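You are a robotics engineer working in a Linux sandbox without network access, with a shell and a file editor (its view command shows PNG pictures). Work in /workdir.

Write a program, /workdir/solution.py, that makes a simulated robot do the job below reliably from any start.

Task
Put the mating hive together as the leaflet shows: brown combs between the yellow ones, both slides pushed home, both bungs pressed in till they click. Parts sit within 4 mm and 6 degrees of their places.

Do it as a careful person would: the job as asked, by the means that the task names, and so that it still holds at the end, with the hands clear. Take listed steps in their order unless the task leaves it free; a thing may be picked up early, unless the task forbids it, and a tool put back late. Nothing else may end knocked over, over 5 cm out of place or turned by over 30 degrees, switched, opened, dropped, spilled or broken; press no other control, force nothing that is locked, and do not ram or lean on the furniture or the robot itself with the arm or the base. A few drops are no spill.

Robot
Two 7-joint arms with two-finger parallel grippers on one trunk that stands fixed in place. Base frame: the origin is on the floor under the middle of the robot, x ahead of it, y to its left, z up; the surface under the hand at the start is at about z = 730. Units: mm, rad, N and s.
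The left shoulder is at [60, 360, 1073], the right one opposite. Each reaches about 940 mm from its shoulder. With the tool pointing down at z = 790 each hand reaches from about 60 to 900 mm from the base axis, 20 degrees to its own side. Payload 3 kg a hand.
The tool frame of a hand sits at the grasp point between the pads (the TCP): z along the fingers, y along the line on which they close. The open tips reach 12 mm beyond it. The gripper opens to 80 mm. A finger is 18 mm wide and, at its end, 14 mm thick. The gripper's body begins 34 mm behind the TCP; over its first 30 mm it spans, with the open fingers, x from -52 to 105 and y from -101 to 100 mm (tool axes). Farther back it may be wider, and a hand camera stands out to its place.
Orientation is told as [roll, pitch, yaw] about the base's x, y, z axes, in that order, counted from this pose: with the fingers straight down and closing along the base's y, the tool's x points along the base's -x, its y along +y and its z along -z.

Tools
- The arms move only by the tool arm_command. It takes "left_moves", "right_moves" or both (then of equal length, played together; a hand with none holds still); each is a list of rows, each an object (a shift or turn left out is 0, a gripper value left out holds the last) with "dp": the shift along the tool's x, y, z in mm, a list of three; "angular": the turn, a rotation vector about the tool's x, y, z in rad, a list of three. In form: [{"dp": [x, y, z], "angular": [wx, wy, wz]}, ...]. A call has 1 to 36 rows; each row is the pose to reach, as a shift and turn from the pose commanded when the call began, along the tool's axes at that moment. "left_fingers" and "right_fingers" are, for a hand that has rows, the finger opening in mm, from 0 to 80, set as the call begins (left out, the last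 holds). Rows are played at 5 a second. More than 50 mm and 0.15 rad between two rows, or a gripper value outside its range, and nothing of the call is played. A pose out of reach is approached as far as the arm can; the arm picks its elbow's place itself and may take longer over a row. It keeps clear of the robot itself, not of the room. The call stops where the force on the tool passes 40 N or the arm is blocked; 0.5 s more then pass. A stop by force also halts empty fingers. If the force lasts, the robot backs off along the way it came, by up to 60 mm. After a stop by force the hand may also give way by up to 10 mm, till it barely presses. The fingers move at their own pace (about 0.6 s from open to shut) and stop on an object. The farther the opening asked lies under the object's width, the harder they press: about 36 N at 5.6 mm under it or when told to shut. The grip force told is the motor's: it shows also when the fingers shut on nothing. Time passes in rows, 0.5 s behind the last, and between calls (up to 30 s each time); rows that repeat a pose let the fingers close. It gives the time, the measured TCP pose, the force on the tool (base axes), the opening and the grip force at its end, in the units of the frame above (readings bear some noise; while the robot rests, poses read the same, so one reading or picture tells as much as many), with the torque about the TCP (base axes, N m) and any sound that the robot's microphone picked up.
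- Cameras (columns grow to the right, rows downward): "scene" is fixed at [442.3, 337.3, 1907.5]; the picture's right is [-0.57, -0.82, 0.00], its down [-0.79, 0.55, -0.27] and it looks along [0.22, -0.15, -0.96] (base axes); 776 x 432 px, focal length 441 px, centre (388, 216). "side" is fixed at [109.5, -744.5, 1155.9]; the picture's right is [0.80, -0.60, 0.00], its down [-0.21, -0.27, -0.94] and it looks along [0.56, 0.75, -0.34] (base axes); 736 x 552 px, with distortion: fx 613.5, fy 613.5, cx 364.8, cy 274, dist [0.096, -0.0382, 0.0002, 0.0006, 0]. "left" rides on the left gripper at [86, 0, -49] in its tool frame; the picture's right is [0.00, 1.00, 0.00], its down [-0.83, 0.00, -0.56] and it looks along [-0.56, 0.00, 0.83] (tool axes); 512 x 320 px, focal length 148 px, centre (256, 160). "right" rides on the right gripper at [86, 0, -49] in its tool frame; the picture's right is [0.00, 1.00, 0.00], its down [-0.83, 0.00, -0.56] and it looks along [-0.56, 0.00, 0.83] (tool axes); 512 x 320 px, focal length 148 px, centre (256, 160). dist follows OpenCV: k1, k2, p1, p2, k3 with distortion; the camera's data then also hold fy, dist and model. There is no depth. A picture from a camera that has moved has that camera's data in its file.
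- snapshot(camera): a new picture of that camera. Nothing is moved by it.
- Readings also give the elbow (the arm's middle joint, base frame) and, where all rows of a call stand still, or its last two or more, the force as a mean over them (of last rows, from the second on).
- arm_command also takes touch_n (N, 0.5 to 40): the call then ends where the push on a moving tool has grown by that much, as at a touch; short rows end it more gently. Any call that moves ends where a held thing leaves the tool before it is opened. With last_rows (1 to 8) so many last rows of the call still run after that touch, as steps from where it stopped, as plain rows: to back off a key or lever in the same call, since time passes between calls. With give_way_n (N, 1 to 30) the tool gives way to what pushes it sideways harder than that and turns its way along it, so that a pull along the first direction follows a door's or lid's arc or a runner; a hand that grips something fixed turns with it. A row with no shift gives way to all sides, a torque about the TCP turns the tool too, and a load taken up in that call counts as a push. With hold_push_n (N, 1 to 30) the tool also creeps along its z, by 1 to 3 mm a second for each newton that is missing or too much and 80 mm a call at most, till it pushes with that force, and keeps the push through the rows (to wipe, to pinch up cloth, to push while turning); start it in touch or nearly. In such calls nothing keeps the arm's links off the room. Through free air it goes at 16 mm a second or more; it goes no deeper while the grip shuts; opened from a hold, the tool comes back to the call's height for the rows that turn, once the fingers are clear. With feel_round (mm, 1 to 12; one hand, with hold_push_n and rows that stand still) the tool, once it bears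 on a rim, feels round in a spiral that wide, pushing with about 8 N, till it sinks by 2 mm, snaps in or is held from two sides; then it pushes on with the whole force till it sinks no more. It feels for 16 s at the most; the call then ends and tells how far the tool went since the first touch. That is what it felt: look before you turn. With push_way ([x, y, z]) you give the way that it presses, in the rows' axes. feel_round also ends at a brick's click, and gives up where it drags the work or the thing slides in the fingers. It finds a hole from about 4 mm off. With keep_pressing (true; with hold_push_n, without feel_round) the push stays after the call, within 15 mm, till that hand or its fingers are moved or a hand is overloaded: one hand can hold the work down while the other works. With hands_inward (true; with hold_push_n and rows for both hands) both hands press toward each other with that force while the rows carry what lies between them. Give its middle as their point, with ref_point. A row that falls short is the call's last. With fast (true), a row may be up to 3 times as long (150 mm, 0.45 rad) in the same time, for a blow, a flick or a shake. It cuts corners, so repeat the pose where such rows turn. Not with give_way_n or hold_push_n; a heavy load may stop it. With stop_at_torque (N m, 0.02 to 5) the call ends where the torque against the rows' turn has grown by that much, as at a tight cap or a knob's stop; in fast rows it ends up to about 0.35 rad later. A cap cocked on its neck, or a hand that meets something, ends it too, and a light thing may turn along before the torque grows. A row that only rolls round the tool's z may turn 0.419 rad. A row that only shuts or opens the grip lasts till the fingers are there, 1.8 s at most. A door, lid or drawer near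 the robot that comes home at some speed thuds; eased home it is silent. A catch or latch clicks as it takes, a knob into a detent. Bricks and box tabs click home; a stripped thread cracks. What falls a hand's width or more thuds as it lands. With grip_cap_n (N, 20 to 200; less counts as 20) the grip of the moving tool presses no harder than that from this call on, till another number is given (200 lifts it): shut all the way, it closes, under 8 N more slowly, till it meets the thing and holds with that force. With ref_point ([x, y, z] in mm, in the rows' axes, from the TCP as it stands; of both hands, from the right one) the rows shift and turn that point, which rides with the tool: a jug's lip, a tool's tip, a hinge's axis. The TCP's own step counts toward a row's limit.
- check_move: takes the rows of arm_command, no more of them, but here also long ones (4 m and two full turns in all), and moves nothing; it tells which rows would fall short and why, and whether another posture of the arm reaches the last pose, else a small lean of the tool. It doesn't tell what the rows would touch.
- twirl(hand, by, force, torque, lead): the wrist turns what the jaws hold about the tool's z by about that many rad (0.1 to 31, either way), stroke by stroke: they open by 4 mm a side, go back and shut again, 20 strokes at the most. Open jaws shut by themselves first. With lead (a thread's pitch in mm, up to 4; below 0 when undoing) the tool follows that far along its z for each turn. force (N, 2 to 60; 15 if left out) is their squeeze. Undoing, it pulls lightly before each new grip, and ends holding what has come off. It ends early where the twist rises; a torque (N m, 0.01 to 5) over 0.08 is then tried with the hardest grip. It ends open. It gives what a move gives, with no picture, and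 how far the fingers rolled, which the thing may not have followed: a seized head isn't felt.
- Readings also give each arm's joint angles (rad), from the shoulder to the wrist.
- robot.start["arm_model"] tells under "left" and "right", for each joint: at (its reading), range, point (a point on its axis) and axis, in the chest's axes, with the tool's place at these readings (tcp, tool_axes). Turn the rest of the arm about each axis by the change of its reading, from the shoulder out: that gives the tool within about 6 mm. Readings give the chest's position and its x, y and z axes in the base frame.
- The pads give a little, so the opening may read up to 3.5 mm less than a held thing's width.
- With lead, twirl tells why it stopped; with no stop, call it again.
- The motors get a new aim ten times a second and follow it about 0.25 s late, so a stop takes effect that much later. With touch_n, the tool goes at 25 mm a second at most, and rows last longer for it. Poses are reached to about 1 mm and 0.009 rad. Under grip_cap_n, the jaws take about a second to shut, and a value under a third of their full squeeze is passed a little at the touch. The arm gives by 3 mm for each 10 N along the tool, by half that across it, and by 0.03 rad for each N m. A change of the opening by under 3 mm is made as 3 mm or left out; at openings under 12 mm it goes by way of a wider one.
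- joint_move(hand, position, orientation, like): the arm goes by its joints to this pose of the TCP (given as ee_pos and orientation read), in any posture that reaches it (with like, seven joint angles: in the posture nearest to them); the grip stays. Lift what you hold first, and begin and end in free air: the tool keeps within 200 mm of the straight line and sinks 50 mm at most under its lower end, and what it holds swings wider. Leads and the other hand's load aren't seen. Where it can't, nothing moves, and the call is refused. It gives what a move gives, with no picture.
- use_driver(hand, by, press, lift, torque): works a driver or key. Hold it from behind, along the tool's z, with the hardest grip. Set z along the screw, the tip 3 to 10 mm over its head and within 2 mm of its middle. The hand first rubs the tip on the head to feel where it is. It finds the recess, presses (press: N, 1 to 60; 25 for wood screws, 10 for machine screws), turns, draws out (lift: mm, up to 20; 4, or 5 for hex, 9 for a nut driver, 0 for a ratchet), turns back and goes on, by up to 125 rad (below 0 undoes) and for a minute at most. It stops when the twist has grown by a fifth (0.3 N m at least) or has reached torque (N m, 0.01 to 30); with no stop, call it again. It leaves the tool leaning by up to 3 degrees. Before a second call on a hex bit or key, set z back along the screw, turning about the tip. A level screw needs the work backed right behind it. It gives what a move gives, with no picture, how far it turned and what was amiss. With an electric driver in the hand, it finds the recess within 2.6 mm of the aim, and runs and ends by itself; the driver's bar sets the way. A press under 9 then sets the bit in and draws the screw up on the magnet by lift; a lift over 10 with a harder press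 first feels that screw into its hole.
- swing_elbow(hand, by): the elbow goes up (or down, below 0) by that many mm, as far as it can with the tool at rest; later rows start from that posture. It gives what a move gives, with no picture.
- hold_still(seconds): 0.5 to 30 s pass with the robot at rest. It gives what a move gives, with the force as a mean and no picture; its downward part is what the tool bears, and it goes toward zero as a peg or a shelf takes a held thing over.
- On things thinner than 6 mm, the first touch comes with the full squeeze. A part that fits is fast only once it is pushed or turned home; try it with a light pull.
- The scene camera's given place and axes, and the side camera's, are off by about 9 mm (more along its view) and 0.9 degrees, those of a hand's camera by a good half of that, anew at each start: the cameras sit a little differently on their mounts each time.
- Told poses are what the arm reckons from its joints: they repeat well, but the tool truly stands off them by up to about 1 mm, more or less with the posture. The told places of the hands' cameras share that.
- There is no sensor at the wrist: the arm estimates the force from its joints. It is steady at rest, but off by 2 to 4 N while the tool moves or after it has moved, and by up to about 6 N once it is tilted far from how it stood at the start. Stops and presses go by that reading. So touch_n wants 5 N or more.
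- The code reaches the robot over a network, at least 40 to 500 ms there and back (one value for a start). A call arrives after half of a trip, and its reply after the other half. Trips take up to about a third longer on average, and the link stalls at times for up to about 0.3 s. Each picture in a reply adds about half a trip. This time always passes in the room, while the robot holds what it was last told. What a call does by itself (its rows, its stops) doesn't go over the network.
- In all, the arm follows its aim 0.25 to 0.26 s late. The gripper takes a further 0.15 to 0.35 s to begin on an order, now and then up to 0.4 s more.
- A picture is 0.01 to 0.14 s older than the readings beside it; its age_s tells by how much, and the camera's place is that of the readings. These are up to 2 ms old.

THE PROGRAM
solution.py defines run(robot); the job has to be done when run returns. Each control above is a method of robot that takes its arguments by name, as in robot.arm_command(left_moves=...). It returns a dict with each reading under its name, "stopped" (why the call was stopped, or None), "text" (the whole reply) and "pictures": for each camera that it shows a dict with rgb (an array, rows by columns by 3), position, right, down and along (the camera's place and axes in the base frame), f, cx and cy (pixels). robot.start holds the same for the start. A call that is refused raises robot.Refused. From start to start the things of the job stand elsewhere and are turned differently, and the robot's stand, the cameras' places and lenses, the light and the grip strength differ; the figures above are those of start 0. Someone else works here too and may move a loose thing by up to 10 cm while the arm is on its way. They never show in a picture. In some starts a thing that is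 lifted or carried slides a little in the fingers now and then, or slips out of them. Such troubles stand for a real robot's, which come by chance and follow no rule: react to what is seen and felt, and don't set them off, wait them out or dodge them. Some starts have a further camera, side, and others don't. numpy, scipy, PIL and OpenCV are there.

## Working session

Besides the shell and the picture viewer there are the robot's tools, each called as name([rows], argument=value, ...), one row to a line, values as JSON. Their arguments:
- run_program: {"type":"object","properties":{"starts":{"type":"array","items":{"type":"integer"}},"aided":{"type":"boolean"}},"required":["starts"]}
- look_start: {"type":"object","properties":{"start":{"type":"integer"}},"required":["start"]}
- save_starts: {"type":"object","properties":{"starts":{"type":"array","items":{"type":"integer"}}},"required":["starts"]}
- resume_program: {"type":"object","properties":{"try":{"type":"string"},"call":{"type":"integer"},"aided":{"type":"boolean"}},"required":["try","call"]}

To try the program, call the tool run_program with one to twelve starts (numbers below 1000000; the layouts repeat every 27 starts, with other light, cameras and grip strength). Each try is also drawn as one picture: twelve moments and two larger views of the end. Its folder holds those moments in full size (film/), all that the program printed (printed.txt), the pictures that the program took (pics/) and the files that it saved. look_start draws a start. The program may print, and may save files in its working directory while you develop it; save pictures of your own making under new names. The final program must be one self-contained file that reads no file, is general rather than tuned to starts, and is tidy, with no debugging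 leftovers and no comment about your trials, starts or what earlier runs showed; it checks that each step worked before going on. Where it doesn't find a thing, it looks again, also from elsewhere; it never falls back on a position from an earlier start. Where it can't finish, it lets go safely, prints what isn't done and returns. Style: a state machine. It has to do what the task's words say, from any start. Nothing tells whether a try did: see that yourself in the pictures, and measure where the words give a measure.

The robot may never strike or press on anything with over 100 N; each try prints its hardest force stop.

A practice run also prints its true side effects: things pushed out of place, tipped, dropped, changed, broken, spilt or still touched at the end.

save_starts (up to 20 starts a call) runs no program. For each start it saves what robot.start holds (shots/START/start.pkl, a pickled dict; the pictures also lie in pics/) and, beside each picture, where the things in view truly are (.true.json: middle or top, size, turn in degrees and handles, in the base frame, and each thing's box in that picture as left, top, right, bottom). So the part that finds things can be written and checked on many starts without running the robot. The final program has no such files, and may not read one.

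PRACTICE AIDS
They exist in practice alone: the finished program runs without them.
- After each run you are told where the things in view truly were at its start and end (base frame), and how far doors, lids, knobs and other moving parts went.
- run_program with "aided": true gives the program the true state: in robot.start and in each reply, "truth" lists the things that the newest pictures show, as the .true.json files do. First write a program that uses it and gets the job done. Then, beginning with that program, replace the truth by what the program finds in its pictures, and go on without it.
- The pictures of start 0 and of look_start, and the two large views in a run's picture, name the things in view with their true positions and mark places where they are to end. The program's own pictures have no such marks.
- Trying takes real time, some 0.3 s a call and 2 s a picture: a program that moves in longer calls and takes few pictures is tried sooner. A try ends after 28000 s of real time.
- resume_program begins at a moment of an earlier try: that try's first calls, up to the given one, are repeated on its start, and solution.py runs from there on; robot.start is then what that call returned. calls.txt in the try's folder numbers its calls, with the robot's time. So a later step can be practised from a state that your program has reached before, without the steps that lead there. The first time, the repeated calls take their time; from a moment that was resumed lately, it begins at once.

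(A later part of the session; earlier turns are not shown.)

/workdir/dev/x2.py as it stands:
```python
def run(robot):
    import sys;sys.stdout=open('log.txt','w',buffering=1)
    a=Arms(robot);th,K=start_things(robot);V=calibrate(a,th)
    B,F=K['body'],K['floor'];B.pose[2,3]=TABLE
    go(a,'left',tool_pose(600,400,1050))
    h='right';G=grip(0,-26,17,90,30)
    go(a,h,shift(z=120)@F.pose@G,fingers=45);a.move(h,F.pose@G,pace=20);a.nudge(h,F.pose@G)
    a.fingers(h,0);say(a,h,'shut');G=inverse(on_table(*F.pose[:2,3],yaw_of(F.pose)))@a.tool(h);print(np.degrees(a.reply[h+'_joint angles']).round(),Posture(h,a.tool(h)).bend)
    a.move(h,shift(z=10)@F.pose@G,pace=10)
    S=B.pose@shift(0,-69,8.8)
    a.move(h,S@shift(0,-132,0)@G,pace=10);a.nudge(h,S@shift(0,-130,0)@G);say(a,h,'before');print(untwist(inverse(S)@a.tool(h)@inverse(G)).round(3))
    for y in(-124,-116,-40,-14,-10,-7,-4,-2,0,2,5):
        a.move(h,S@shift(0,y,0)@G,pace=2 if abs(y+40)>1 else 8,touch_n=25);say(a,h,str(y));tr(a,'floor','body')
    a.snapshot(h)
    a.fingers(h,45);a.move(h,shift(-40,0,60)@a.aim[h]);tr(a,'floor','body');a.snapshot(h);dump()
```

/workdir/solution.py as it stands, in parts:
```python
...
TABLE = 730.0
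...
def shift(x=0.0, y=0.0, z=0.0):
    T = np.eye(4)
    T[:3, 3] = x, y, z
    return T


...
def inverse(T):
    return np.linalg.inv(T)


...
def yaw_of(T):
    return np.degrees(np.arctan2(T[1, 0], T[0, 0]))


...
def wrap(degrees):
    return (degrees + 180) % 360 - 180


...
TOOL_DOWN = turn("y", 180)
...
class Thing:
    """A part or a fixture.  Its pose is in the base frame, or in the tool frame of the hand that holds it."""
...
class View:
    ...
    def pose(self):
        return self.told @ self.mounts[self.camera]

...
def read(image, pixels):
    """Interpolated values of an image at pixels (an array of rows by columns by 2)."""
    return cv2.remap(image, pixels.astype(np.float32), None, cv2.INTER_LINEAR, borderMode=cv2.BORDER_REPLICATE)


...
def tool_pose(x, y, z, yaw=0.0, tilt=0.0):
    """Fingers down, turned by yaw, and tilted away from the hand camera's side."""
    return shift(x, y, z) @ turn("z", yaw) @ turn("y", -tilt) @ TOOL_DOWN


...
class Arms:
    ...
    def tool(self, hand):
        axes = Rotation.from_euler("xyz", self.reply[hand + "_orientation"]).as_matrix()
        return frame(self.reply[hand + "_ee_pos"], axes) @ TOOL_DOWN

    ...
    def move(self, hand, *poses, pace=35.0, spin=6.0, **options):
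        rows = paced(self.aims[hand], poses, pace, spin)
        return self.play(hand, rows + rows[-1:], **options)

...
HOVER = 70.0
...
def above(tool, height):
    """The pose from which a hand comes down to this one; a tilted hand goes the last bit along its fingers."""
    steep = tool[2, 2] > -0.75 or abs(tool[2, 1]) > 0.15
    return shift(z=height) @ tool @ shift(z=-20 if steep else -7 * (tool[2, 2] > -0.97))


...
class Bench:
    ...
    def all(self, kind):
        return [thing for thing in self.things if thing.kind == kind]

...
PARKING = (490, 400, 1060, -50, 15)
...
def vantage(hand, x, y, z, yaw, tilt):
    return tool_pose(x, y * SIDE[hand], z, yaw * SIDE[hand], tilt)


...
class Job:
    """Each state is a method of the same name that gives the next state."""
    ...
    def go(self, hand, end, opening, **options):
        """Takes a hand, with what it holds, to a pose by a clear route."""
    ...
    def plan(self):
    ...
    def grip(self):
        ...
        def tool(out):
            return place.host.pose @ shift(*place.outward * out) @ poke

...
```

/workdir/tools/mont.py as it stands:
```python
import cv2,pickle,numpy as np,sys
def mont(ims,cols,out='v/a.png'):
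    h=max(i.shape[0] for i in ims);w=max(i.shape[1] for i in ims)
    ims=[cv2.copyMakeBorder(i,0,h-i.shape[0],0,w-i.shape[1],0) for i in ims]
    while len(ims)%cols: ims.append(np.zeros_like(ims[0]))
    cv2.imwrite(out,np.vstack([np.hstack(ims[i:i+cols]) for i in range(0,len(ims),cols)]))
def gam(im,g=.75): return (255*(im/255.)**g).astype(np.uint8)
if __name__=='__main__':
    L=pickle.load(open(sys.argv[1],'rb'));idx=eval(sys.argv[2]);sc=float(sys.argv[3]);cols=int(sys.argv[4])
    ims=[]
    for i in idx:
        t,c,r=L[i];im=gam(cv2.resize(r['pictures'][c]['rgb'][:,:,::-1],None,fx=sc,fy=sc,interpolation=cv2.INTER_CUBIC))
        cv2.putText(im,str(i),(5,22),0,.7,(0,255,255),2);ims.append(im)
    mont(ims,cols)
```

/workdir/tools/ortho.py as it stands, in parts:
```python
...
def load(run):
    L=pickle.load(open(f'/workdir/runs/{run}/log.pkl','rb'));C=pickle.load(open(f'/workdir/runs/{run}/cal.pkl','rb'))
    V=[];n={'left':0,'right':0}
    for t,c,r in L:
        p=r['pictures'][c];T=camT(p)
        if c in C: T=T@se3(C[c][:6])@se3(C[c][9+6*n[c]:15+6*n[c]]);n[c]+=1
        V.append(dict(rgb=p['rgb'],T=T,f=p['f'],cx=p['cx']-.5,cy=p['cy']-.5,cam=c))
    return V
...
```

```bash
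cd /workdir && cat dev/ed.py dev/lib.py dev/t_pl.py && dev/lg 033_start118 150 70
```

```text
def edit(p,*pairs):
    p='/workdir/'+p;s=open(p).read()
    for a,b in zip(pairs[::2],pairs[1::2]):
        assert s.count(a)==1,(s.count(a),a)
        s=s.replace(a,b)
    open(p,'w').write(s)
import sys,pickle,time,glob,json,os
sys.path.insert(0,'/workdir/tools')
for _f in sorted(glob.glob('/workdir/src/[a-y]*.py')): exec(compile(open(_f).read(),_f,'exec'))
from mont import mont,gam
def fmt(T): return '(%.1f %.1f %.1f y%.1f l%.1f)'%(*T[:3,3],yaw_of(T),lean_of(T))
KIND={'hive body':'body','floor slide':'floor','entrance slide':'gate','queen grid':'grid','syrup feeder':'feeder','foundation frame':'foundation','comb frame':'comb','crown board':'crown','hive roof':'roof','cork bung':'bung','slotted block':'block','frame rack':'rack'}
def from_truth(L):
    out=[]
    for t in L:
        if t['name'] not in KIND: continue
        k=KIND[t['name']];R=turn('z',t['yaw'])@turn('y',-t['tilt'] if k=='gate' and t['tilt']<5 else t['tilt'] if k=='grid' else 0)
        if k=='gate' and t['tilt']>5: R=turn('z',t['yaw'])@turn('y',t['tilt']*(1 if t['tilt']>80 else -1))
        out.append(Thing(k,shift(*t['centre'])@R@shift(*-SHAPES[k].middle)))
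    return out
def truth(s):
    T={}
    for f in sorted(glob.glob(f'/workdir/shots/{s%27}/pics/*.true.json')):
        for t in json.load(open(f))['things']: T[(t['name'],tuple(t['centre']))]=t
    return from_truth(T.values())
def load_views(path,keep_mounts=False):
    L=pickle.load(open(path,'rb'));m={c:np.eye(4) for c in HANDS+('scene',)};V=[]
    for e in L:
        T=e['told'];v=View(e['camera'],dict(rgb=e['rgb'],position=T[:3,3],right=T[:3,0],down=T[:3,1],along=T[:3,2],f=e['f'],cx=e['centre'][0]+.5,cy=e['centre'][1]+.5),e['mounts'] if keep_mounts else m,e['tools'],e['openings']);v.e=e;V.append(v)
    return V
def start_views(s):
    st=pickle.load(open(f'/workdir/shots/{s}/start.pkl','rb'))
    class R: start=st
    a=Arms(R)
    return [View(c,st['pictures'][c],a.mounts,{h:a.tool(h) for h in HANDS},{h:80 for h in HANDS}) for c in('left','right','scene')]
def overlay(view,groups,sc=3,crop=None):
    im=gam(cv2.resize(np.clip(view.rgb,0,255).astype('u1')[:,:,::-1],None,fx=sc,fy=sc,interpolation=cv2.INTER_CUBIC))
    allp=[]
    for g in groups:
        if g.view is not view: continue
        px=view.project(apply(view.place(g.thing),g.points))[0];w=g.pull(.8)[1]/g.trust;allp.append(px)
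        for p,a in zip(px,w): cv2.circle(im,tuple(np.round(((p+.5)*sc-.5)*16).astype(int)),12,(0,255,0) if a>.4 else (255,0,255),-1,cv2.LINE_AA,4)
    if crop and allp:
        p=np.vstack(allp);a=np.maximum(p.min(0)-crop,0)*sc;b=(p.max(0)+crop)*sc;im=im[int(a[1]):int(b[1]),int(a[0]):int(b[0])]
    return im
def draw(view,things,sc=2,crop=None):
    G=[Edges(view,t,things,2) for t in things];return overlay(view,[g for g in G if len(g.index)],sc,crop)
def thaw(L):
    th=[Thing(k,p,r) for k,p,r,_,_ in L]
    for t,e in zip(th,L): t.host=None if e[3] is None else th[e[3]];t.hand=e[4]
    return th
def rundir(r): return glob.glob('/workdir/runs/%s*'%r)[0] if not os.path.isdir('/workdir/runs/'+r) else '/workdir/runs/'+r
def lv(r,n):
    e=pickle.load(open(rundir(r)+'/views/%d.pkl'%n,'rb'));T=e['told']
    v=View(e['camera'],dict(rgb=e['rgb'],position=T[:3,3],right=T[:3,0],down=T[:3,1],along=T[:3,2],f=e['f'],cx=e['centre'][0]+.5,cy=e['centre'][1]+.5),e['mounts'],e['tools'],e['openings']);v.e=e;v.things=thaw(e['things']);v.n=n;return v
def job_at(r,n):
    S=pickle.load(open(rundir(r)+'/state/%d.pkl'%n,'rb'));J=Job.__new__(Job);J.bench=Bench();th=J.bench.things=thaw(S['things']);J.steps=leaflet()
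    for s,(i,done),c in zip(J.steps,S['steps'],S['clicked']):s.thing=None if i is None else th[i];s.done=done;s.clicked=c
    class A: reply=dict(clock=0)
    J.arms=A;J.step=J.next_step();return J
exec(open('/workdir/dev/t_st.py').read().split("if __name__=='__main__'")[0])
import time
for r,n in eval(sys.argv[1]):
    J=state(r,n);t0=time.time()
    try: st=J.plan();m=J.move;print(r,st,type(m).__name__,m.thing.kind,m.hand,fmt(m.thing.pose),time.time()-t0)
    except Exception as e: print(r,repr(e),time.time()-t0)
DRAG [queen grid] #153 354s cpu47
     #154 357s l 9r  [721.0, 33.2, 842.8] F[0.7, 1.0, -7.4] op14.0  
     #155 359s l 8r  [721.3, 33.1, 830.7] F[-1.3, 2.1, -7.2] op14.0  
     #156 362s l 4r {fingers: 36.0} [721.4, 34.1, 830.6] F[0.1, 0.1, 0.9] op36.0  
     #157 364s l 8r  [721.6, 34.0, 900.6] F[0.2, 1.1, -1.7] op36.0  
   see v[158, 159] body m0.75 w0.72 n729 g0.8 d[-0.2  0.3 -0.1] 0.1deg err[ 0.2 -0.8  0.4] yaw-79/-80 tilt0
PLAN [queen grid] #159 364s cpu47
   plan grid right (623.6 -127.4 735.8 y77.0 l1.5) -> (801.1 -60.8 746.9 y100.1 l0.0) grip [ 0.  0. 96.] tilt 10
APPROACH [queen grid] #159 364s cpu48
     #161 378s r 28r {fingers: 24.0} [622.9, -129.6, 901.2] F[0.8, -1.3, 0.6] op24.5  q2.6,-2.2
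     #163 390s r 28r {fingers: 24.0} [623.0, -129.7, 901.5] F[0.5, -0.7, 0.1] op23.8  q2.6,-2.2
     #165 403s r 28r {fingers: 24.0} [622.6, -130.0, 901.7] F[-1.0, -2.3, -0.4] op24.5  q2.6,-2.2
   see v[166, 167] block m0.81 w0.73 n238 g1.5 d[ 0.7  1.  -0. ] 0.1deg err[ 0.6 -0.3 -0.1] yaw77/-102 tilt0
   see v[166, 167] grid m0.82 w0.68 n100 g1.1 d[ 0.3 -0.3  0.1] 0.9deg err[ 1.2 -0.  -0.2] yaw78/-102 tilt2
GRIP [queen grid] #167 403s cpu49
     #168 406s r 6r  [623.5, -130.1, 860.0] F[-0.4, -0.9, 0.8] op24.5  q2.6,-2.2
   see v[169] block m0.81 w0.71 n225 g1.1 d[-0.   0.1 -0. ] 0.1deg err[ 0.6 -0.2 -0.1] yaw77/-102 tilt0
   see v[169] grid m0.80 w0.46 n87 g0.7 d[ 1.4 -0.3  0.6] 0.6deg err[ 2.6 -0.3  0.4] yaw77/-102 tilt2
     #170 410s r 13r {touch_n: 9} [625.3, -129.8, 832.7] F[0.1, -1.0, 0.4] op24.5  q2.6,-2.2
     #171 412s r 4r {fingers: 0.0} [625.3, -129.8, 832.7] F[0.3, -1.0, 0.5] op3.8  q2.6,-2.2
CARRY [queen grid] #171 412s cpu49
     #172 414s r 8r  [624.5, -129.5, 854.9] F[0.3, -1.3, -0.2] op3.8  q2.6,-2.1
     #173 418s r 15r  [790.4, -65.3, 963.1] F[0.4, -3.0, 0.6] op3.8 [right hand out of reach, approached as far as the arm can: row 13 (row 13: joint 1 at its end (1 is at the shoulder); short by 3.0 
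queen grid: the right arm stopped: out of reach
RECOVER [queen grid] #173 418s cpu49
   TRUE [(grid, [788.0, -66.0, 919.0], -81.0, 0)]
     #175 419s r 4r {fingers: 0.0} [790.6, -65.2, 963.5] F[0.4, -3.1, 0.6] op3.8  q2.9,-1.6
     #176 421s r 8r  [791.3, -67.1, 976.8] F[-0.4, -0.4, 0.2] op3.8 [right hand out of reach, approached as far as the arm can: row 3 (row 3: joint 1 at its end (1 is at the shoulder); short by 13.0 m
CARRY [queen grid] #177 421s cpu49
     #178 422s r 8r  [791.3, -68.3, 986.5] F[-1.6, -1.0, 0.7] op3.8 [right hand out of reach, approached as far as the arm can: row 4 (row 4: joint 1 at its end (1 is at the shoulder); short by 4.0 mm
queen grid: the right arm stopped: out of reach
RECOVER [queen grid] #178 422s cpu49
   TRUE [(grid, [789.0, -68.0, 942.0], -82.0, 0)]
     #180 424s r 4r {fingers: 0.0} [791.2, -68.3, 986.3] F[-1.5, -1.0, 0.8] op3.8  q2.9,-1.6
     #181 425s r 6r  [791.3, -69.5, 994.6] F[-0.2, -1.2, 0.8] op3.8 [right hand out of reach, approached as far as the arm can: row 2 (row 2: joint 1 at its end (1 is at the shoulder); short by 6.0 mm
CARRY [queen grid] #182 425s cpu49
     #183 427s r 8r  [792.0, -71.5, 1003.8] F[0.4, -0.1, 0.0] op3.8 [right hand out of reach, approached as far as the arm can: row 4 (row 4: joint 1 at its end (1 is at the shoulder); short by 5.0 mm
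queen grid: the right arm stopped: out of reach
RECOVER [queen grid] #183 427s cpu49
   TRUE [(grid, [789.0, -72.0, 959.0], -82.0, 0)]
     #185 429s r 4r {fingers: 0.0} [792.1, -71.6, 1003.8] F[0.4, -0.1, 0.1] op3.8  q2.9,-1.5
     #186 430s r 5r  [791.7, -72.7, 1010.0] F[0.1, -1.3, 0.5] op3.8 [right hand out of reach, approached as far as the arm can: row 2 (row 2: joint 1 at its end (1 is at the shoulder); short by 7.0 mm
CARRY [queen grid] #187 430s cpu49
     #188 432s r 8r  [791.6, -74.5, 1020.1] F[0.1, -0.8, 1.5] op3.8 [right hand out of reach, approached as far as the arm can: row 4 (row 4: joint 1 at its end (1 is at the shoulder); short by 4.0 mm
queen grid: the right arm stopped: out of reach
RECOVER [queen grid] #188 432s cpu49
   TRUE [(grid, [789.0, -74.0, 975.0], -82.0, 0)]
     #190 434s r 4r {fingers: 0.0} [791.6, -74.4, 1020.0] F[0.2, -0.8, 1.4] op3.8  q2.9,-1.5
     #191 435s r 3r  [792.0, -75.8, 1026.3] F[-0.6, -2.3, 0.2] op3.8 [right hand out of reach, approached as far as the arm can: row 2 (row 2: joint 1 at its end (1 is at the shoulder); short by 4.0 m
CARRY [queen grid] #192 435s cpu49
     #193 437s r 8r  [791.6, -77.1, 1032.5] F[0.5, -1.0, -0.2] op3.8 [right hand out of reach, approached as far as the arm can: row 3 (row 3: joint 1 at its end (1 is at the shoulder); short by 3.0 m
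queen grid: the right arm stopped: out of reach
RECOVER [queen grid] #193 437s cpu49
   TRUE [(grid, [789.0, -77.0, 988.0], -83.0, 0)]
     #195 438s r 4r {fingers: 0.0} [791.6, -77.0, 1032.3] F[0.4, -1.1, -0.1] op3.8  q2.9,-1.6
     #196 440s r 2r  [792.1, -76.9, 1033.4] F[-1.2, -0.9, 0.2] op3.8  q2.9,-1.6
CARRY [queen grid] #197 440s cpu49
     #198 441s r 8r  [792.4, -78.2, 1038.8] F[-0.6, -0.8, 1.3] op3.8 [right hand out of reach, approached as far as the arm can: row 3 (row 3: joint 1 at its end (1 is at the shoulder); short by 4.0 m
queen grid: the right arm stopped: out of reach
RECOVER [queen grid] #198 441s cpu49
   TRUE [(grid, [790.0, -78.0, 994.0], -83.0, 0)]
     #200 443s r 4r {fingers: 0.0} [792.4, -78.2, 1038.7] F[-0.5, -0.8, 1.4] op3.8  q2.9,-1.6
     #201 444s r 2r  [792.5, -79.3, 1039.8] F[-0.8, -1.5, 0.3] op3.8  q2.9,-1.6
CARRY [queen grid] #202 444s cpu49
     #203 446s r 8r  [792.9, -79.9, 1044.0] F[-0.5, -1.7, 0.2] op3.8 [right hand out of reach, approached as far as the arm can: row 3 (row 3: joint 1 at its end (1 is at the shoulder); short by 5.0 m
queen grid: the right arm stopped: out of reach
RECOVER [queen grid] #203 446s cpu49
   TRUE [(grid, [791.0, -80.0, 999.0], -83.0, 0)]
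     #205 448s r 4r {fingers: 0.0} [793.0, -80.0, 1044.1] F[-0.4, -1.6, 0.1] op3.8  q2.9,-1.6
     #206 449s r 2r  [792.9, -79.8, 1045.0] F[-1.1, -1.0, 0.4] op3.8  q2.9,-1.6
```

```bash
cd /workdir && sed -n 155,165p runs/033_start118/calls.txt | cut -c1-250; sed -n 194,198p runs/033_start118/calls.txt | cut -c1-250; python - <<'E'
import pickle
st=pickle.load(open('shots/0/start.pkl','rb'))
import pprint;pprint.pprint(st['arm_model']['right'],width=200)
E
grep -c NOTE runs/0[23]*/log.txt | grep -v ':0' | head -50; grep -h NOTE runs/0[23]*/log.txt | head -30
```

```text
155 359.4 s arm_command
156 362.1 s arm_command
157 364.4 s arm_command
158 364.6 s snapshot
159 365.0 s snapshot
160 371.4 s arm_command
161 377.8 s arm_command
162 384.1 s arm_command
163 390.5 s arm_command
164 396.9 s arm_command
165 403.2 s arm_command
194 441.4 s snapshot
195 443.0 s arm_command
196 444.1 s arm_command
197 445.6 s arm_command
198 445.9 s snapshot
{'at': [0.21991, 0.24749, 0.07627, 1.71496, -0.0192, 1.17932, 0.29967],
 'axis': [[0.0, 0.0, 1.0], [-0.2181, 0.9759, 0.0], [0.239, 0.0534, 0.9696], [-0.2897, 0.9569, 0.0187], [0.8829, 0.2747, -0.3809], [-0.2967, 0.955, 0.0009], [0.0004, 0.001, -1.0]],
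 'point': [[60.0, -360.0, 0.0], [60.0, -360.0, 0.0], [135.5, -343.1, 306.4], [212.0, -319.6, 286.2], [581.5, -206.4, 216.2], [581.5, -206.4, 216.2], [665.6, -180.1, 109.3]],
 'range': [[-2.86234, 2.86234], [-1.72788, 1.72788], [-2.86234, 2.86234], [0.10472, 3.03687], [-2.86234, 2.86234], [-0.57596, 3.12414], [-3.64774, 2.07694]],
 'slides': [False, False, False, False, False, False, False],
 'tcp': [665.6, -180.0, 9.3],
 'tool_axes': [[-1.0, -0.0015, -0.0004], [-0.0015, 1.0, 0.001], [0.0004, 0.001, -1.0]]}
runs/024_start0/log.txt:1
runs/025_start0/log.txt:1
runs/026_start17/log.txt:1
runs/026_start3/log.txt:2
runs/027_start12/log.txt:1
runs/027_start5/log.txt:1
runs/028_start56/log.txt:1
runs/028_start65/log.txt:2
runs/028_start71/log.txt:1
runs/028_start75/log.txt:1
runs/029_start24/log.txt:2
runs/029_start8/log.txt:1
runs/030_start16/log.txt:2
runs/030_start19/log.txt:4
runs/030_start4/log.txt:1
runs/030_start8/log.txt:1
runs/031_start20/log.txt:1
runs/032_start74/log.txt:4
runs/032_start76/log.txt:1
runs/032_start77/log.txt:1
runs/032_start78/log.txt:2
runs/032_start79/log.txt:2
runs/032_start81/log.txt:2
runs/033_start108/log.txt:1
runs/033_start113/log.txt:1
runs/033_start114/log.txt:1
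runs/033_start115/log.txt:2
runs/033_start116/log.txt:2
     #153 NOTE joint_move [0.653, -0.576, -0.785, 2.569, -0.253, 0.853, -0.799] None
     #153 NOTE joint_move [0.653, -0.579, -0.784, 2.571, -0.257, 0.85, -0.791] None
     #159 NOTE joint_move [0.661, -0.595, -0.796, 2.58, -0.269, 0.846, -0.784] None
     #179 NOTE joint_move [0.653, -0.574, -0.787, 2.567, -0.244, 0.85, -0.805] None
     #274 NOTE joint_move [0.66, -0.578, -0.787, 2.566, -0.25, 0.859, -0.791] None
     #423 NOTE joint_move [0.656, -0.572, -0.791, 2.562, -0.236, 0.86, -0.812] None
     #115 NOTE joint_move [0.658, -0.572, -0.782, 2.557, -0.243, 0.869, -0.798] None
     #107 NOTE joint_move [0.656, -0.578, -0.787, 2.567, -0.253, 0.853, -0.789] None
     #192 NOTE joint_move [0.661, -0.574, -0.792, 2.56, -0.246, 0.862, -0.803] None
     #396 NOTE joint_move [0.661, -0.574, -0.796, 2.56, -0.239, 0.864, -0.81] None
     #247 NOTE joint_move [0.656, -0.567, -0.787, 2.564, -0.237, 0.859, -0.805] None
     #154 NOTE joint_move [0.66, -0.571, -0.791, 2.562, -0.246, 0.859, -0.805] None
     #188 NOTE joint_move [-0.368, -0.419, 0.201, 2.548, 0.386, 0.908, -1.276] None
     #222 NOTE joint_move [0.367, -0.468, -0.51, 2.574, -0.007, 0.833, -0.986] None
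     #210 NOTE joint_move [0.365, -0.483, -0.513, 2.583, -0.019, 0.838, -0.963] None
     #155 NOTE joint_move [0.36, -0.466, -0.501, 2.569, -0.009, 0.838, -0.979] None
     #526 NOTE joint_move [0.372, -0.469, -0.513, 2.574, -0.017, 0.833, -0.976] None
     #71 NOTE joint_move [0.508, -0.504, -0.644, 2.56, -0.113, 0.848, -0.902] None
     #99 NOTE joint_move [0.367, -0.461, -0.517, 2.569, 0.002, 0.833, -0.998] None
     #541 NOTE joint_move [0.073, -0.414, -0.225, 2.569, 0.176, 0.843, -1.129] None
     #631 NOTE joint_move [0.506, -0.497, -0.642, 2.555, -0.103, 0.857, -0.902] None
     #119 NOTE joint_move [0.45, -0.499, -0.592, 2.578, -0.073, 0.834, -0.923] None
     #165 NOTE joint_move [0.417, -0.476, -0.562, 2.569, -0.038, 0.838, -0.96] None
     #202 NOTE joint_move [0.361, -0.461, -0.508, 2.569, 0.002, 0.838, -0.99] None
     #126 NOTE joint_move [0.073, -0.414, -0.225, 2.566, 0.175, 0.853, -1.117] None
     #155 NOTE joint_move [0.461, -0.489, -0.6, 2.564, -0.068, 0.85, -0.935] None
     #194 NOTE joint_move [0.531, -0.513, -0.67, 2.566, -0.124, 0.845, -0.895] None
     #245 NOTE joint_move [-0.361, -0.408, 0.192, 2.555, 0.394, 0.89, -1.29] None
     #297 NOTE joint_move [0.452, -0.492, -0.592, 2.573, -0.077, 0.834, -0.93] None
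     #381 NOTE joint_move [-0.438, -0.417, 0.267, 2.555, 0.431, 0.899, -1.309] None
```

```bash
cd /workdir && cat > dev/x1.py <<'E'
import pickle,sys
def run(robot):
    sys.stdout=open('log.txt','w',buffering=1);np.set_printoptions(suppress=True,linewidth=200,precision=2)
    S=pickle.load(open('/workdir/runs/033_start118/state/159.pkl','rb'))
    J=Job(robot);th=[Thing(k,p,r) for k,p,r,_,_ in S['things']]
    for t,e in zip(th,S['things']): t.host=None if e[3] is None else th[e[3]]
    J.bench.things=th;A=J.arms;h='right'
    def q(s): print(s,A.reply[h+'_joint angles'],A.reply[h+'_ee_pos'],A.reply[h+'_elbow'],A.reply['clock'])
    end=tool_pose(622.9,-129.6,901.2,77+90,10)
    grid=J.bench.all('grid')[0];J.step=J.steps[2]
    for s,(i,done) in zip(J.steps,S['steps']):s.thing=None if i is None else th[i];s.done=done
    J.plan();m=J.move;end=above(m.thing.pose@m.grip.pose,HOVER)
    q('start');J.park('left')
    park=vantage(h,*PARKING)
    J.go(h,end,24);q('plain')
    sw,nod,sv,*rest=A.reply[h+'_joint angles'];like=[np.radians(wrap(np.degrees(sw+sv))),nod*np.cos(sv),0.0,*rest];print(like)
    def jm(T,like):
        try:
            A.reply=robot.joint_move(hand=h,position=T[:3,3].tolist(),orientation=Rotation.from_matrix((T@inverse(TOOL_DOWN))[:3,:3]).as_euler('xyz').tolist(),like=like);A.aims[h]=A.tool(h);print(A.reply['text'][:300])
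        except robot.Refused as e:print('REFUSED',e)
    high=shift(z=TABLE+300-end[2,3])@end
    J.go(h,high,24);q('high')
    jm(high,like);q('jm in place')
    J.go(h,end,24);q('down')
    J.go(h,park,80);q('park')
    A.reply=robot.swing_elbow(hand=h,by=100);print(A.reply['text'][:300]);A.aims[h]=A.tool(h);q('swung')
    J.go(h,end,24);q('after swing')
    J.go(h,park,80);q('park')
    jm(high,like);q('jm from park')
    J.go(h,end,24);q('down')
    J.go(h,park,80);q('park')
    J.go(h,end,24);q('plain')
E
(cat src/[a-y]*.py; cat dev/x1.py) > solution.py
```

```text
(no output)
```

resume_program(try="033_start118", call=159)

```text
start 118: the program ran to its end; ended at 424 s after 13 calls; force stops 0; side effects: none; picture: runs/034_start118/film.png
truly, at the start (base frame, mm): hive body middle [902.0, 12.0, 792.0], turned 168.0 degrees; floor slide middle [625.0, 98.0, 740.0], turned -85.0 degrees; entrance slide middle [637.0, -65.0, 772.0], turned -103.0 degrees; queen grid middle [623.0, -128.0, 788.0], turned -103.0 degrees; syrup feeder middle [580.0, -228.0, 779.0], turned -89.0 degrees; foundation frame middle [631.0, 314.0, 794.0], turned -94.0 degrees; comb frame middle [639.0, 434.0, 794.0], turned -94.0 degrees; comb frame middle [634.0, 354.0, 794.0], turned -94.0 degrees; comb frame middle [628.0, 275.0, 794.0], turned -94.0 degrees; foundation frame middle [636.0, 394.0, 794.0], turned -94.0 degrees; crown board middle [834.0, 383.0, 743.0], turned 92.0 degrees; hive roof middle [901.0, -316.0, 775.0], turned -24.0 degrees; cork bung middle [592.0, -314.0, 741.0], turned 9.0 degrees; cork bung middle [655.0, -310.0, 741.0], turned 36.0 degrees; frame rack middle [634.0, 354.0, 783.0], turned -94.0 degrees; slotted block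 middle [629.0, -102.0, 743.0], turned -103.0 degrees
truly, at the end (base frame, mm): hive body middle [787.0, 18.0, 792.0], turned -80.0 degrees; floor slide middle [769.0, -4.0, 748.0], turned -80.0 degrees; entrance slide middle [764.0, 148.0, 785.0], turned -80.0 degrees; queen grid middle [623.0, -128.0, 788.0], turned -102.0 degrees; syrup feeder middle [580.0, -228.0, 779.0], turned -89.0 degrees; foundation frame middle [631.0, 314.0, 794.0], turned -94.0 degrees; comb frame middle [639.0, 434.0, 794.0], turned -94.0 degrees; comb frame middle [634.0, 354.0, 794.0], turned -94.0 degrees; comb frame middle [628.0, 275.0, 794.0], turned -94.0 degrees; foundation frame middle [636.0, 394.0, 794.0], turned -94.0 degrees; crown board middle [834.0, 383.0, 743.0], turned 92.0 degrees; hive roof middle [901.0, -316.0, 775.0], turned -24.0 degrees; cork bung middle [592.0, -314.0, 741.0], turned 9.0 degrees; cork bung middle [655.0, -310.0, 741.0], turned 36.0 degrees; slotted block middle [629.0, -102.0, 743.0], turned -102.0 degrees; frame rack middle [634.0, 354.0, 783.0], turned -94.0 degrees
```

```bash
cd /workdir && cat runs/034_start118/log.txt runs/034_start118/printed.txt
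```

```text
start [0.775, -0.641, -0.894, 2.553, -0.367, 0.888, -0.714] [491.1, -400.0, 1060.6] [-0.0, -509.0, 1356.9] 365.0
plain [2.601, -0.611, -2.157, 2.058, -0.906, 0.747, -1.909] [623.2, -129.3, 902.1] [283.0, -413.9, 1306.1] 377.4
[np.float64(0.44400000000000006), np.float64(0.3380067268677481), 0.0, 2.058, -0.906, 0.747, -1.909]
high [2.375, -0.426, -1.869, 2.007, -0.632, 0.932, -2.096] [622.4, -129.8, 1030.7] [225.0, -409.1, 1350.9] 379.5
clock: 384.6
left_ee_pos: [490.5, 399.4, 1061.3]
left_orientation: [0.002, -0.26, -0.874]
left_wrist_force: [0.0, -0.3, 0.4]
left_torque: [0.06, -0.15, -0.03]
left_opening: 80.1
left_gripper_force: 0.1
left_joint angles: [0.014, -0.41, -0.168, 2.562, 0.204, 0.855, -1.141]
left_elbow: [9.0, 374.0, 13
jm in place [-0.183, 0.178, 0.611, 2.033, -0.258, 0.822, -2.339] [622.9, -129.7, 1029.8] [188.8, -336.0, 1372.0] 384.6
down [-0.099, 0.4, 0.499, 2.103, -0.49, 0.571, -2.161] [622.8, -128.8, 901.6] [252.9, -340.1, 1335.9] 386.8
park [-0.508, -0.424, 0.328, 2.553, 0.468, 0.913, -1.342] [489.8, -400.8, 1059.6] [21.1, -308.0, 1392.9] 393.1
clock: 394.1
left_ee_pos: [490.5, 399.3, 1061.3]
left_orientation: [0.002, -0.26, -0.874]
left_wrist_force: [-0.5, 0.7, -1.3]
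left_torque: [-0.01, -0.15, -0.03]
left_opening: 80.1
left_gripper_force: 0.1
left_joint angles: [0.014, -0.41, -0.168, 2.562, 0.204, 0.855, -1.141]
left_elbow: [9.0, 374.0, 
swung [-0.508, -0.424, 0.328, 2.553, 0.468, 0.913, -1.344] [489.9, -400.6, 1059.5] [21.1, -308.0, 1392.9] 394.1
after swing [-0.115, 0.403, 0.518, 2.1, -0.503, 0.583, -2.157] [621.9, -129.1, 901.8] [253.0, -341.1, 1336.0] 400.5
park [-0.524, -0.429, 0.344, 2.552, 0.469, 0.922, -1.344] [488.6, -400.1, 1060.0] [21.1, -305.0, 1393.0] 406.8
clock: 409.2
left_ee_pos: [490.4, 399.5, 1061.3]
left_orientation: [0.002, -0.26, -0.873]
left_wrist_force: [0.2, 1.9, -2.4]
left_torque: [-0.15, -0.01, 0.01]
left_opening: 80.1
left_gripper_force: 0.1
left_joint angles: [0.014, -0.41, -0.168, 2.562, 0.204, 0.855, -1.141]
left_elbow: [9.0, 374.0, 13
jm from park [-0.178, 0.176, 0.606, 2.033, -0.258, 0.82, -2.337] [622.5, -129.5, 1029.9] [189.1, -335.0, 1372.2] 409.2
down [-0.099, 0.398, 0.497, 2.105, -0.485, 0.567, -2.171] [623.1, -130.0, 901.8] [251.9, -340.1, 1335.9] 411.3
park [-0.51, -0.422, 0.332, 2.552, 0.469, 0.913, -1.342] [490.1, -400.0, 1059.1] [21.8, -308.1, 1393.1] 417.7
plain [-0.122, 0.401, 0.52, 2.107, -0.504, 0.572, -2.155] [621.6, -129.8, 901.6] [253.1, -342.0, 1335.9] 424.0
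```

```bash
cd /workdir && python - <<'E'
s=open('dev/x1.py').read()
s=s[:s.index("    J.go(h,end,24);q('plain')")]+'''    A.reply=robot.swing_elbow(hand=h,by=100);print(A.reply['stopped'],A.reply['text'][-300:]);A.aims[h]=A.tool(h);q('swung')
    J.go(h,end,24);q('after swing')
    J.go(h,park,80);q('park')
    A.reply=robot.swing_elbow(hand=h,by=100);A.aims[h]=A.tool(h);q('swung')
    A.reply=robot.swing_elbow(hand=h,by=-40);A.aims[h]=A.tool(h);q('swung down')
    J.go(h,end,24);q('after swing')
    far=tool_pose(792,-77,1033,yaw_of(end)+180,5)
    J.go(h,far,24);q('far')
    for share in (0,.25,.5,.75):
        T=shift(*(park-far)[:3,3]*share)@far
        print(A.move(h,T,pace=15));q(share)
        sw,nod,sv,*rest=A.reply[h+'_joint angles'];like=[np.radians(wrap(np.degrees(sw+sv))),nod*np.cos(sv),0.0,*rest];print(like)
        try:
            A.reply=robot.joint_move(hand=h,position=list(A.reply[h+'_ee_pos']),orientation=list(A.reply[h+'_orientation']),like=like);A.aims[h]=A.tool(h);q('jm');break
        except robot.Refused as e:print('REFUSED',e)
    J.go(h,far,24);q('far')
'''
open('dev/x2.py','w').write(s)
E
(cat src/[a-y]*.py; cat dev/x2.py) > solution.py
```

```text
(no output)
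```

resume_program(try="033_start118", call=159)

```text
start 118: the program crashed; ended at 397 s after 8 calls; force stops 0; side effects: none; picture: runs/035_start118/film.png
truly, at the start (base frame, mm): hive body middle [902.0, 12.0, 792.0], turned 168.0 degrees; floor slide middle [625.0, 98.0, 740.0], turned -85.0 degrees; entrance slide middle [637.0, -65.0, 772.0], turned -103.0 degrees; queen grid middle [623.0, -128.0, 788.0], turned -103.0 degrees; syrup feeder middle [580.0, -228.0, 779.0], turned -89.0 degrees; foundation frame middle [631.0, 314.0, 794.0], turned -94.0 degrees; comb frame middle [639.0, 434.0, 794.0], turned -94.0 degrees; comb frame middle [634.0, 354.0, 794.0], turned -94.0 degrees; comb frame middle [628.0, 275.0, 794.0], turned -94.0 degrees; foundation frame middle [636.0, 394.0, 794.0], turned -94.0 degrees; crown board middle [834.0, 383.0, 743.0], turned 92.0 degrees; hive roof middle [901.0, -316.0, 775.0], turned -24.0 degrees; cork bung middle [592.0, -314.0, 741.0], turned 9.0 degrees; cork bung middle [655.0, -310.0, 741.0], turned 36.0 degrees; frame rack middle [634.0, 354.0, 783.0], turned -94.0 degrees; slotted block middle [629.0, -102.0, 743.0], turned -103.0 degrees
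truly, at the end (base frame, mm): hive body middle [787.0, 18.0, 792.0], turned -80.0 degrees; floor slide middle [769.0, -4.0, 748.0], turned -80.0 degrees; entrance slide middle [764.0, 148.0, 785.0], turned -80.0 degrees; queen grid middle [623.0, -128.0, 788.0], turned -102.0 degrees; syrup feeder middle [580.0, -228.0, 779.0], turned -89.0 degrees; foundation frame middle [631.0, 314.0, 794.0], turned -94.0 degrees; comb frame middle [639.0, 434.0, 794.0], turned -94.0 degrees; comb frame middle [634.0, 354.0, 794.0], turned -94.0 degrees; comb frame middle [628.0, 275.0, 794.0], turned -94.0 degrees; foundation frame middle [636.0, 394.0, 794.0], turned -94.0 degrees; crown board middle [834.0, 383.0, 743.0], turned 92.0 degrees; hive roof middle [901.0, -316.0, 775.0], turned -24.0 degrees; cork bung middle [592.0, -314.0, 741.0], turned 9.0 degrees; cork bung middle [655.0, -310.0, 741.0], turned 36.0 degrees; slotted block middle [629.0, -102.0, 743.0], turned -102.0 degrees; frame rack middle [634.0, 354.0, 783.0], turned -94.0 degrees
Traceback (most recent call last):
  File "solution.py", line 2260, in run
    J.go(h,far,24);q('far')
    ~~~~^^^^^^^^^^
  File "solution.py", line 1858, in go
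    arms.travel(hand, *path, fingers=None if load else opening, **options)
    ~~~~~~~~~~~^^^^^^^^^^^^^^^^^^^^^^^^^^^^^^^^^^^^^^^^^^^^^^^^^^^^^^^^^^^
  File "solution.py", line 1038, in travel
    raise Trouble(f"the {hand} arm stopped: {stopped}")
<run_path>.Trouble: the right arm stopped: out of reach
```

```bash
cd /workdir && cat runs/035_start118/log.txt runs/035_start118/printed.txt
```

```text
start [0.775, -0.641, -0.894, 2.553, -0.367, 0.888, -0.714] [491.0, -400.1, 1060.6] [0.2, -509.0, 1356.9] 365.0
None ght_gripper_force: 0.0
right_joint angles: [0.223, -0.431, -0.37, 2.566, 0.086, 0.841, -1.058]
right_elbow: [6.0, -403.0, 1392.1]
right hand out of reach, approached as far as the arm can: row 1
chest position: [0.0, 0.2, 1073.1]
chest axes: [[1.0, 0.0, 0.0], [0.0, 1.0, -0.0001], [0.0, 0.0001, 1.0]]
swung [0.223, -0.431, -0.37, 2.566, 0.086, 0.841, -1.058] [491.1, -400.0, 1060.7] [6.0, -403.0, 1392.1] 372.7
after swing [0.607, 0.356, -0.209, 2.122, -0.028, 0.515, -2.47] [623.0, -130.0, 902.2] [222.0, -268.0, 1340.9] 379.0
park [0.227, -0.433, -0.377, 2.569, 0.089, 0.838, -1.058] [490.4, -400.4, 1059.5] [5.0, -403.9, 1392.1] 385.4
swung [0.227, -0.433, -0.377, 2.569, 0.089, 0.838, -1.058] [490.4, -400.3, 1059.5] [5.0, -403.9, 1392.1] 386.4
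swung down [0.78, -0.648, -0.902, 2.557, -0.37, 0.885, -0.709] [490.4, -400.4, 1059.4] [-1.0, -512.1, 1355.9] 388.1
after swing [2.604, -0.606, -2.161, 2.058, -0.897, 0.749, -1.916] [622.6, -129.5, 902.1] [281.9, -412.9, 1306.0] 394.5
Traceback (most recent call last):
  File "solution.py", line 2260, in run
    J.go(h,far,24);q('far')
    ~~~~^^^^^^^^^^
  File "solution.py", line 1858, in go
    arms.travel(hand, *path, fingers=None if load else opening, **options)
    ~~~~~~~~~~~^^^^^^^^^^^^^^^^^^^^^^^^^^^^^^^^^^^^^^^^^^^^^^^^^^^^^^^^^^^
  File "solution.py", line 1038, in travel
    raise Trouble(f"the {hand} arm stopped: {stopped}")
<run_path>.Trouble: the right arm stopped: out of reach
```

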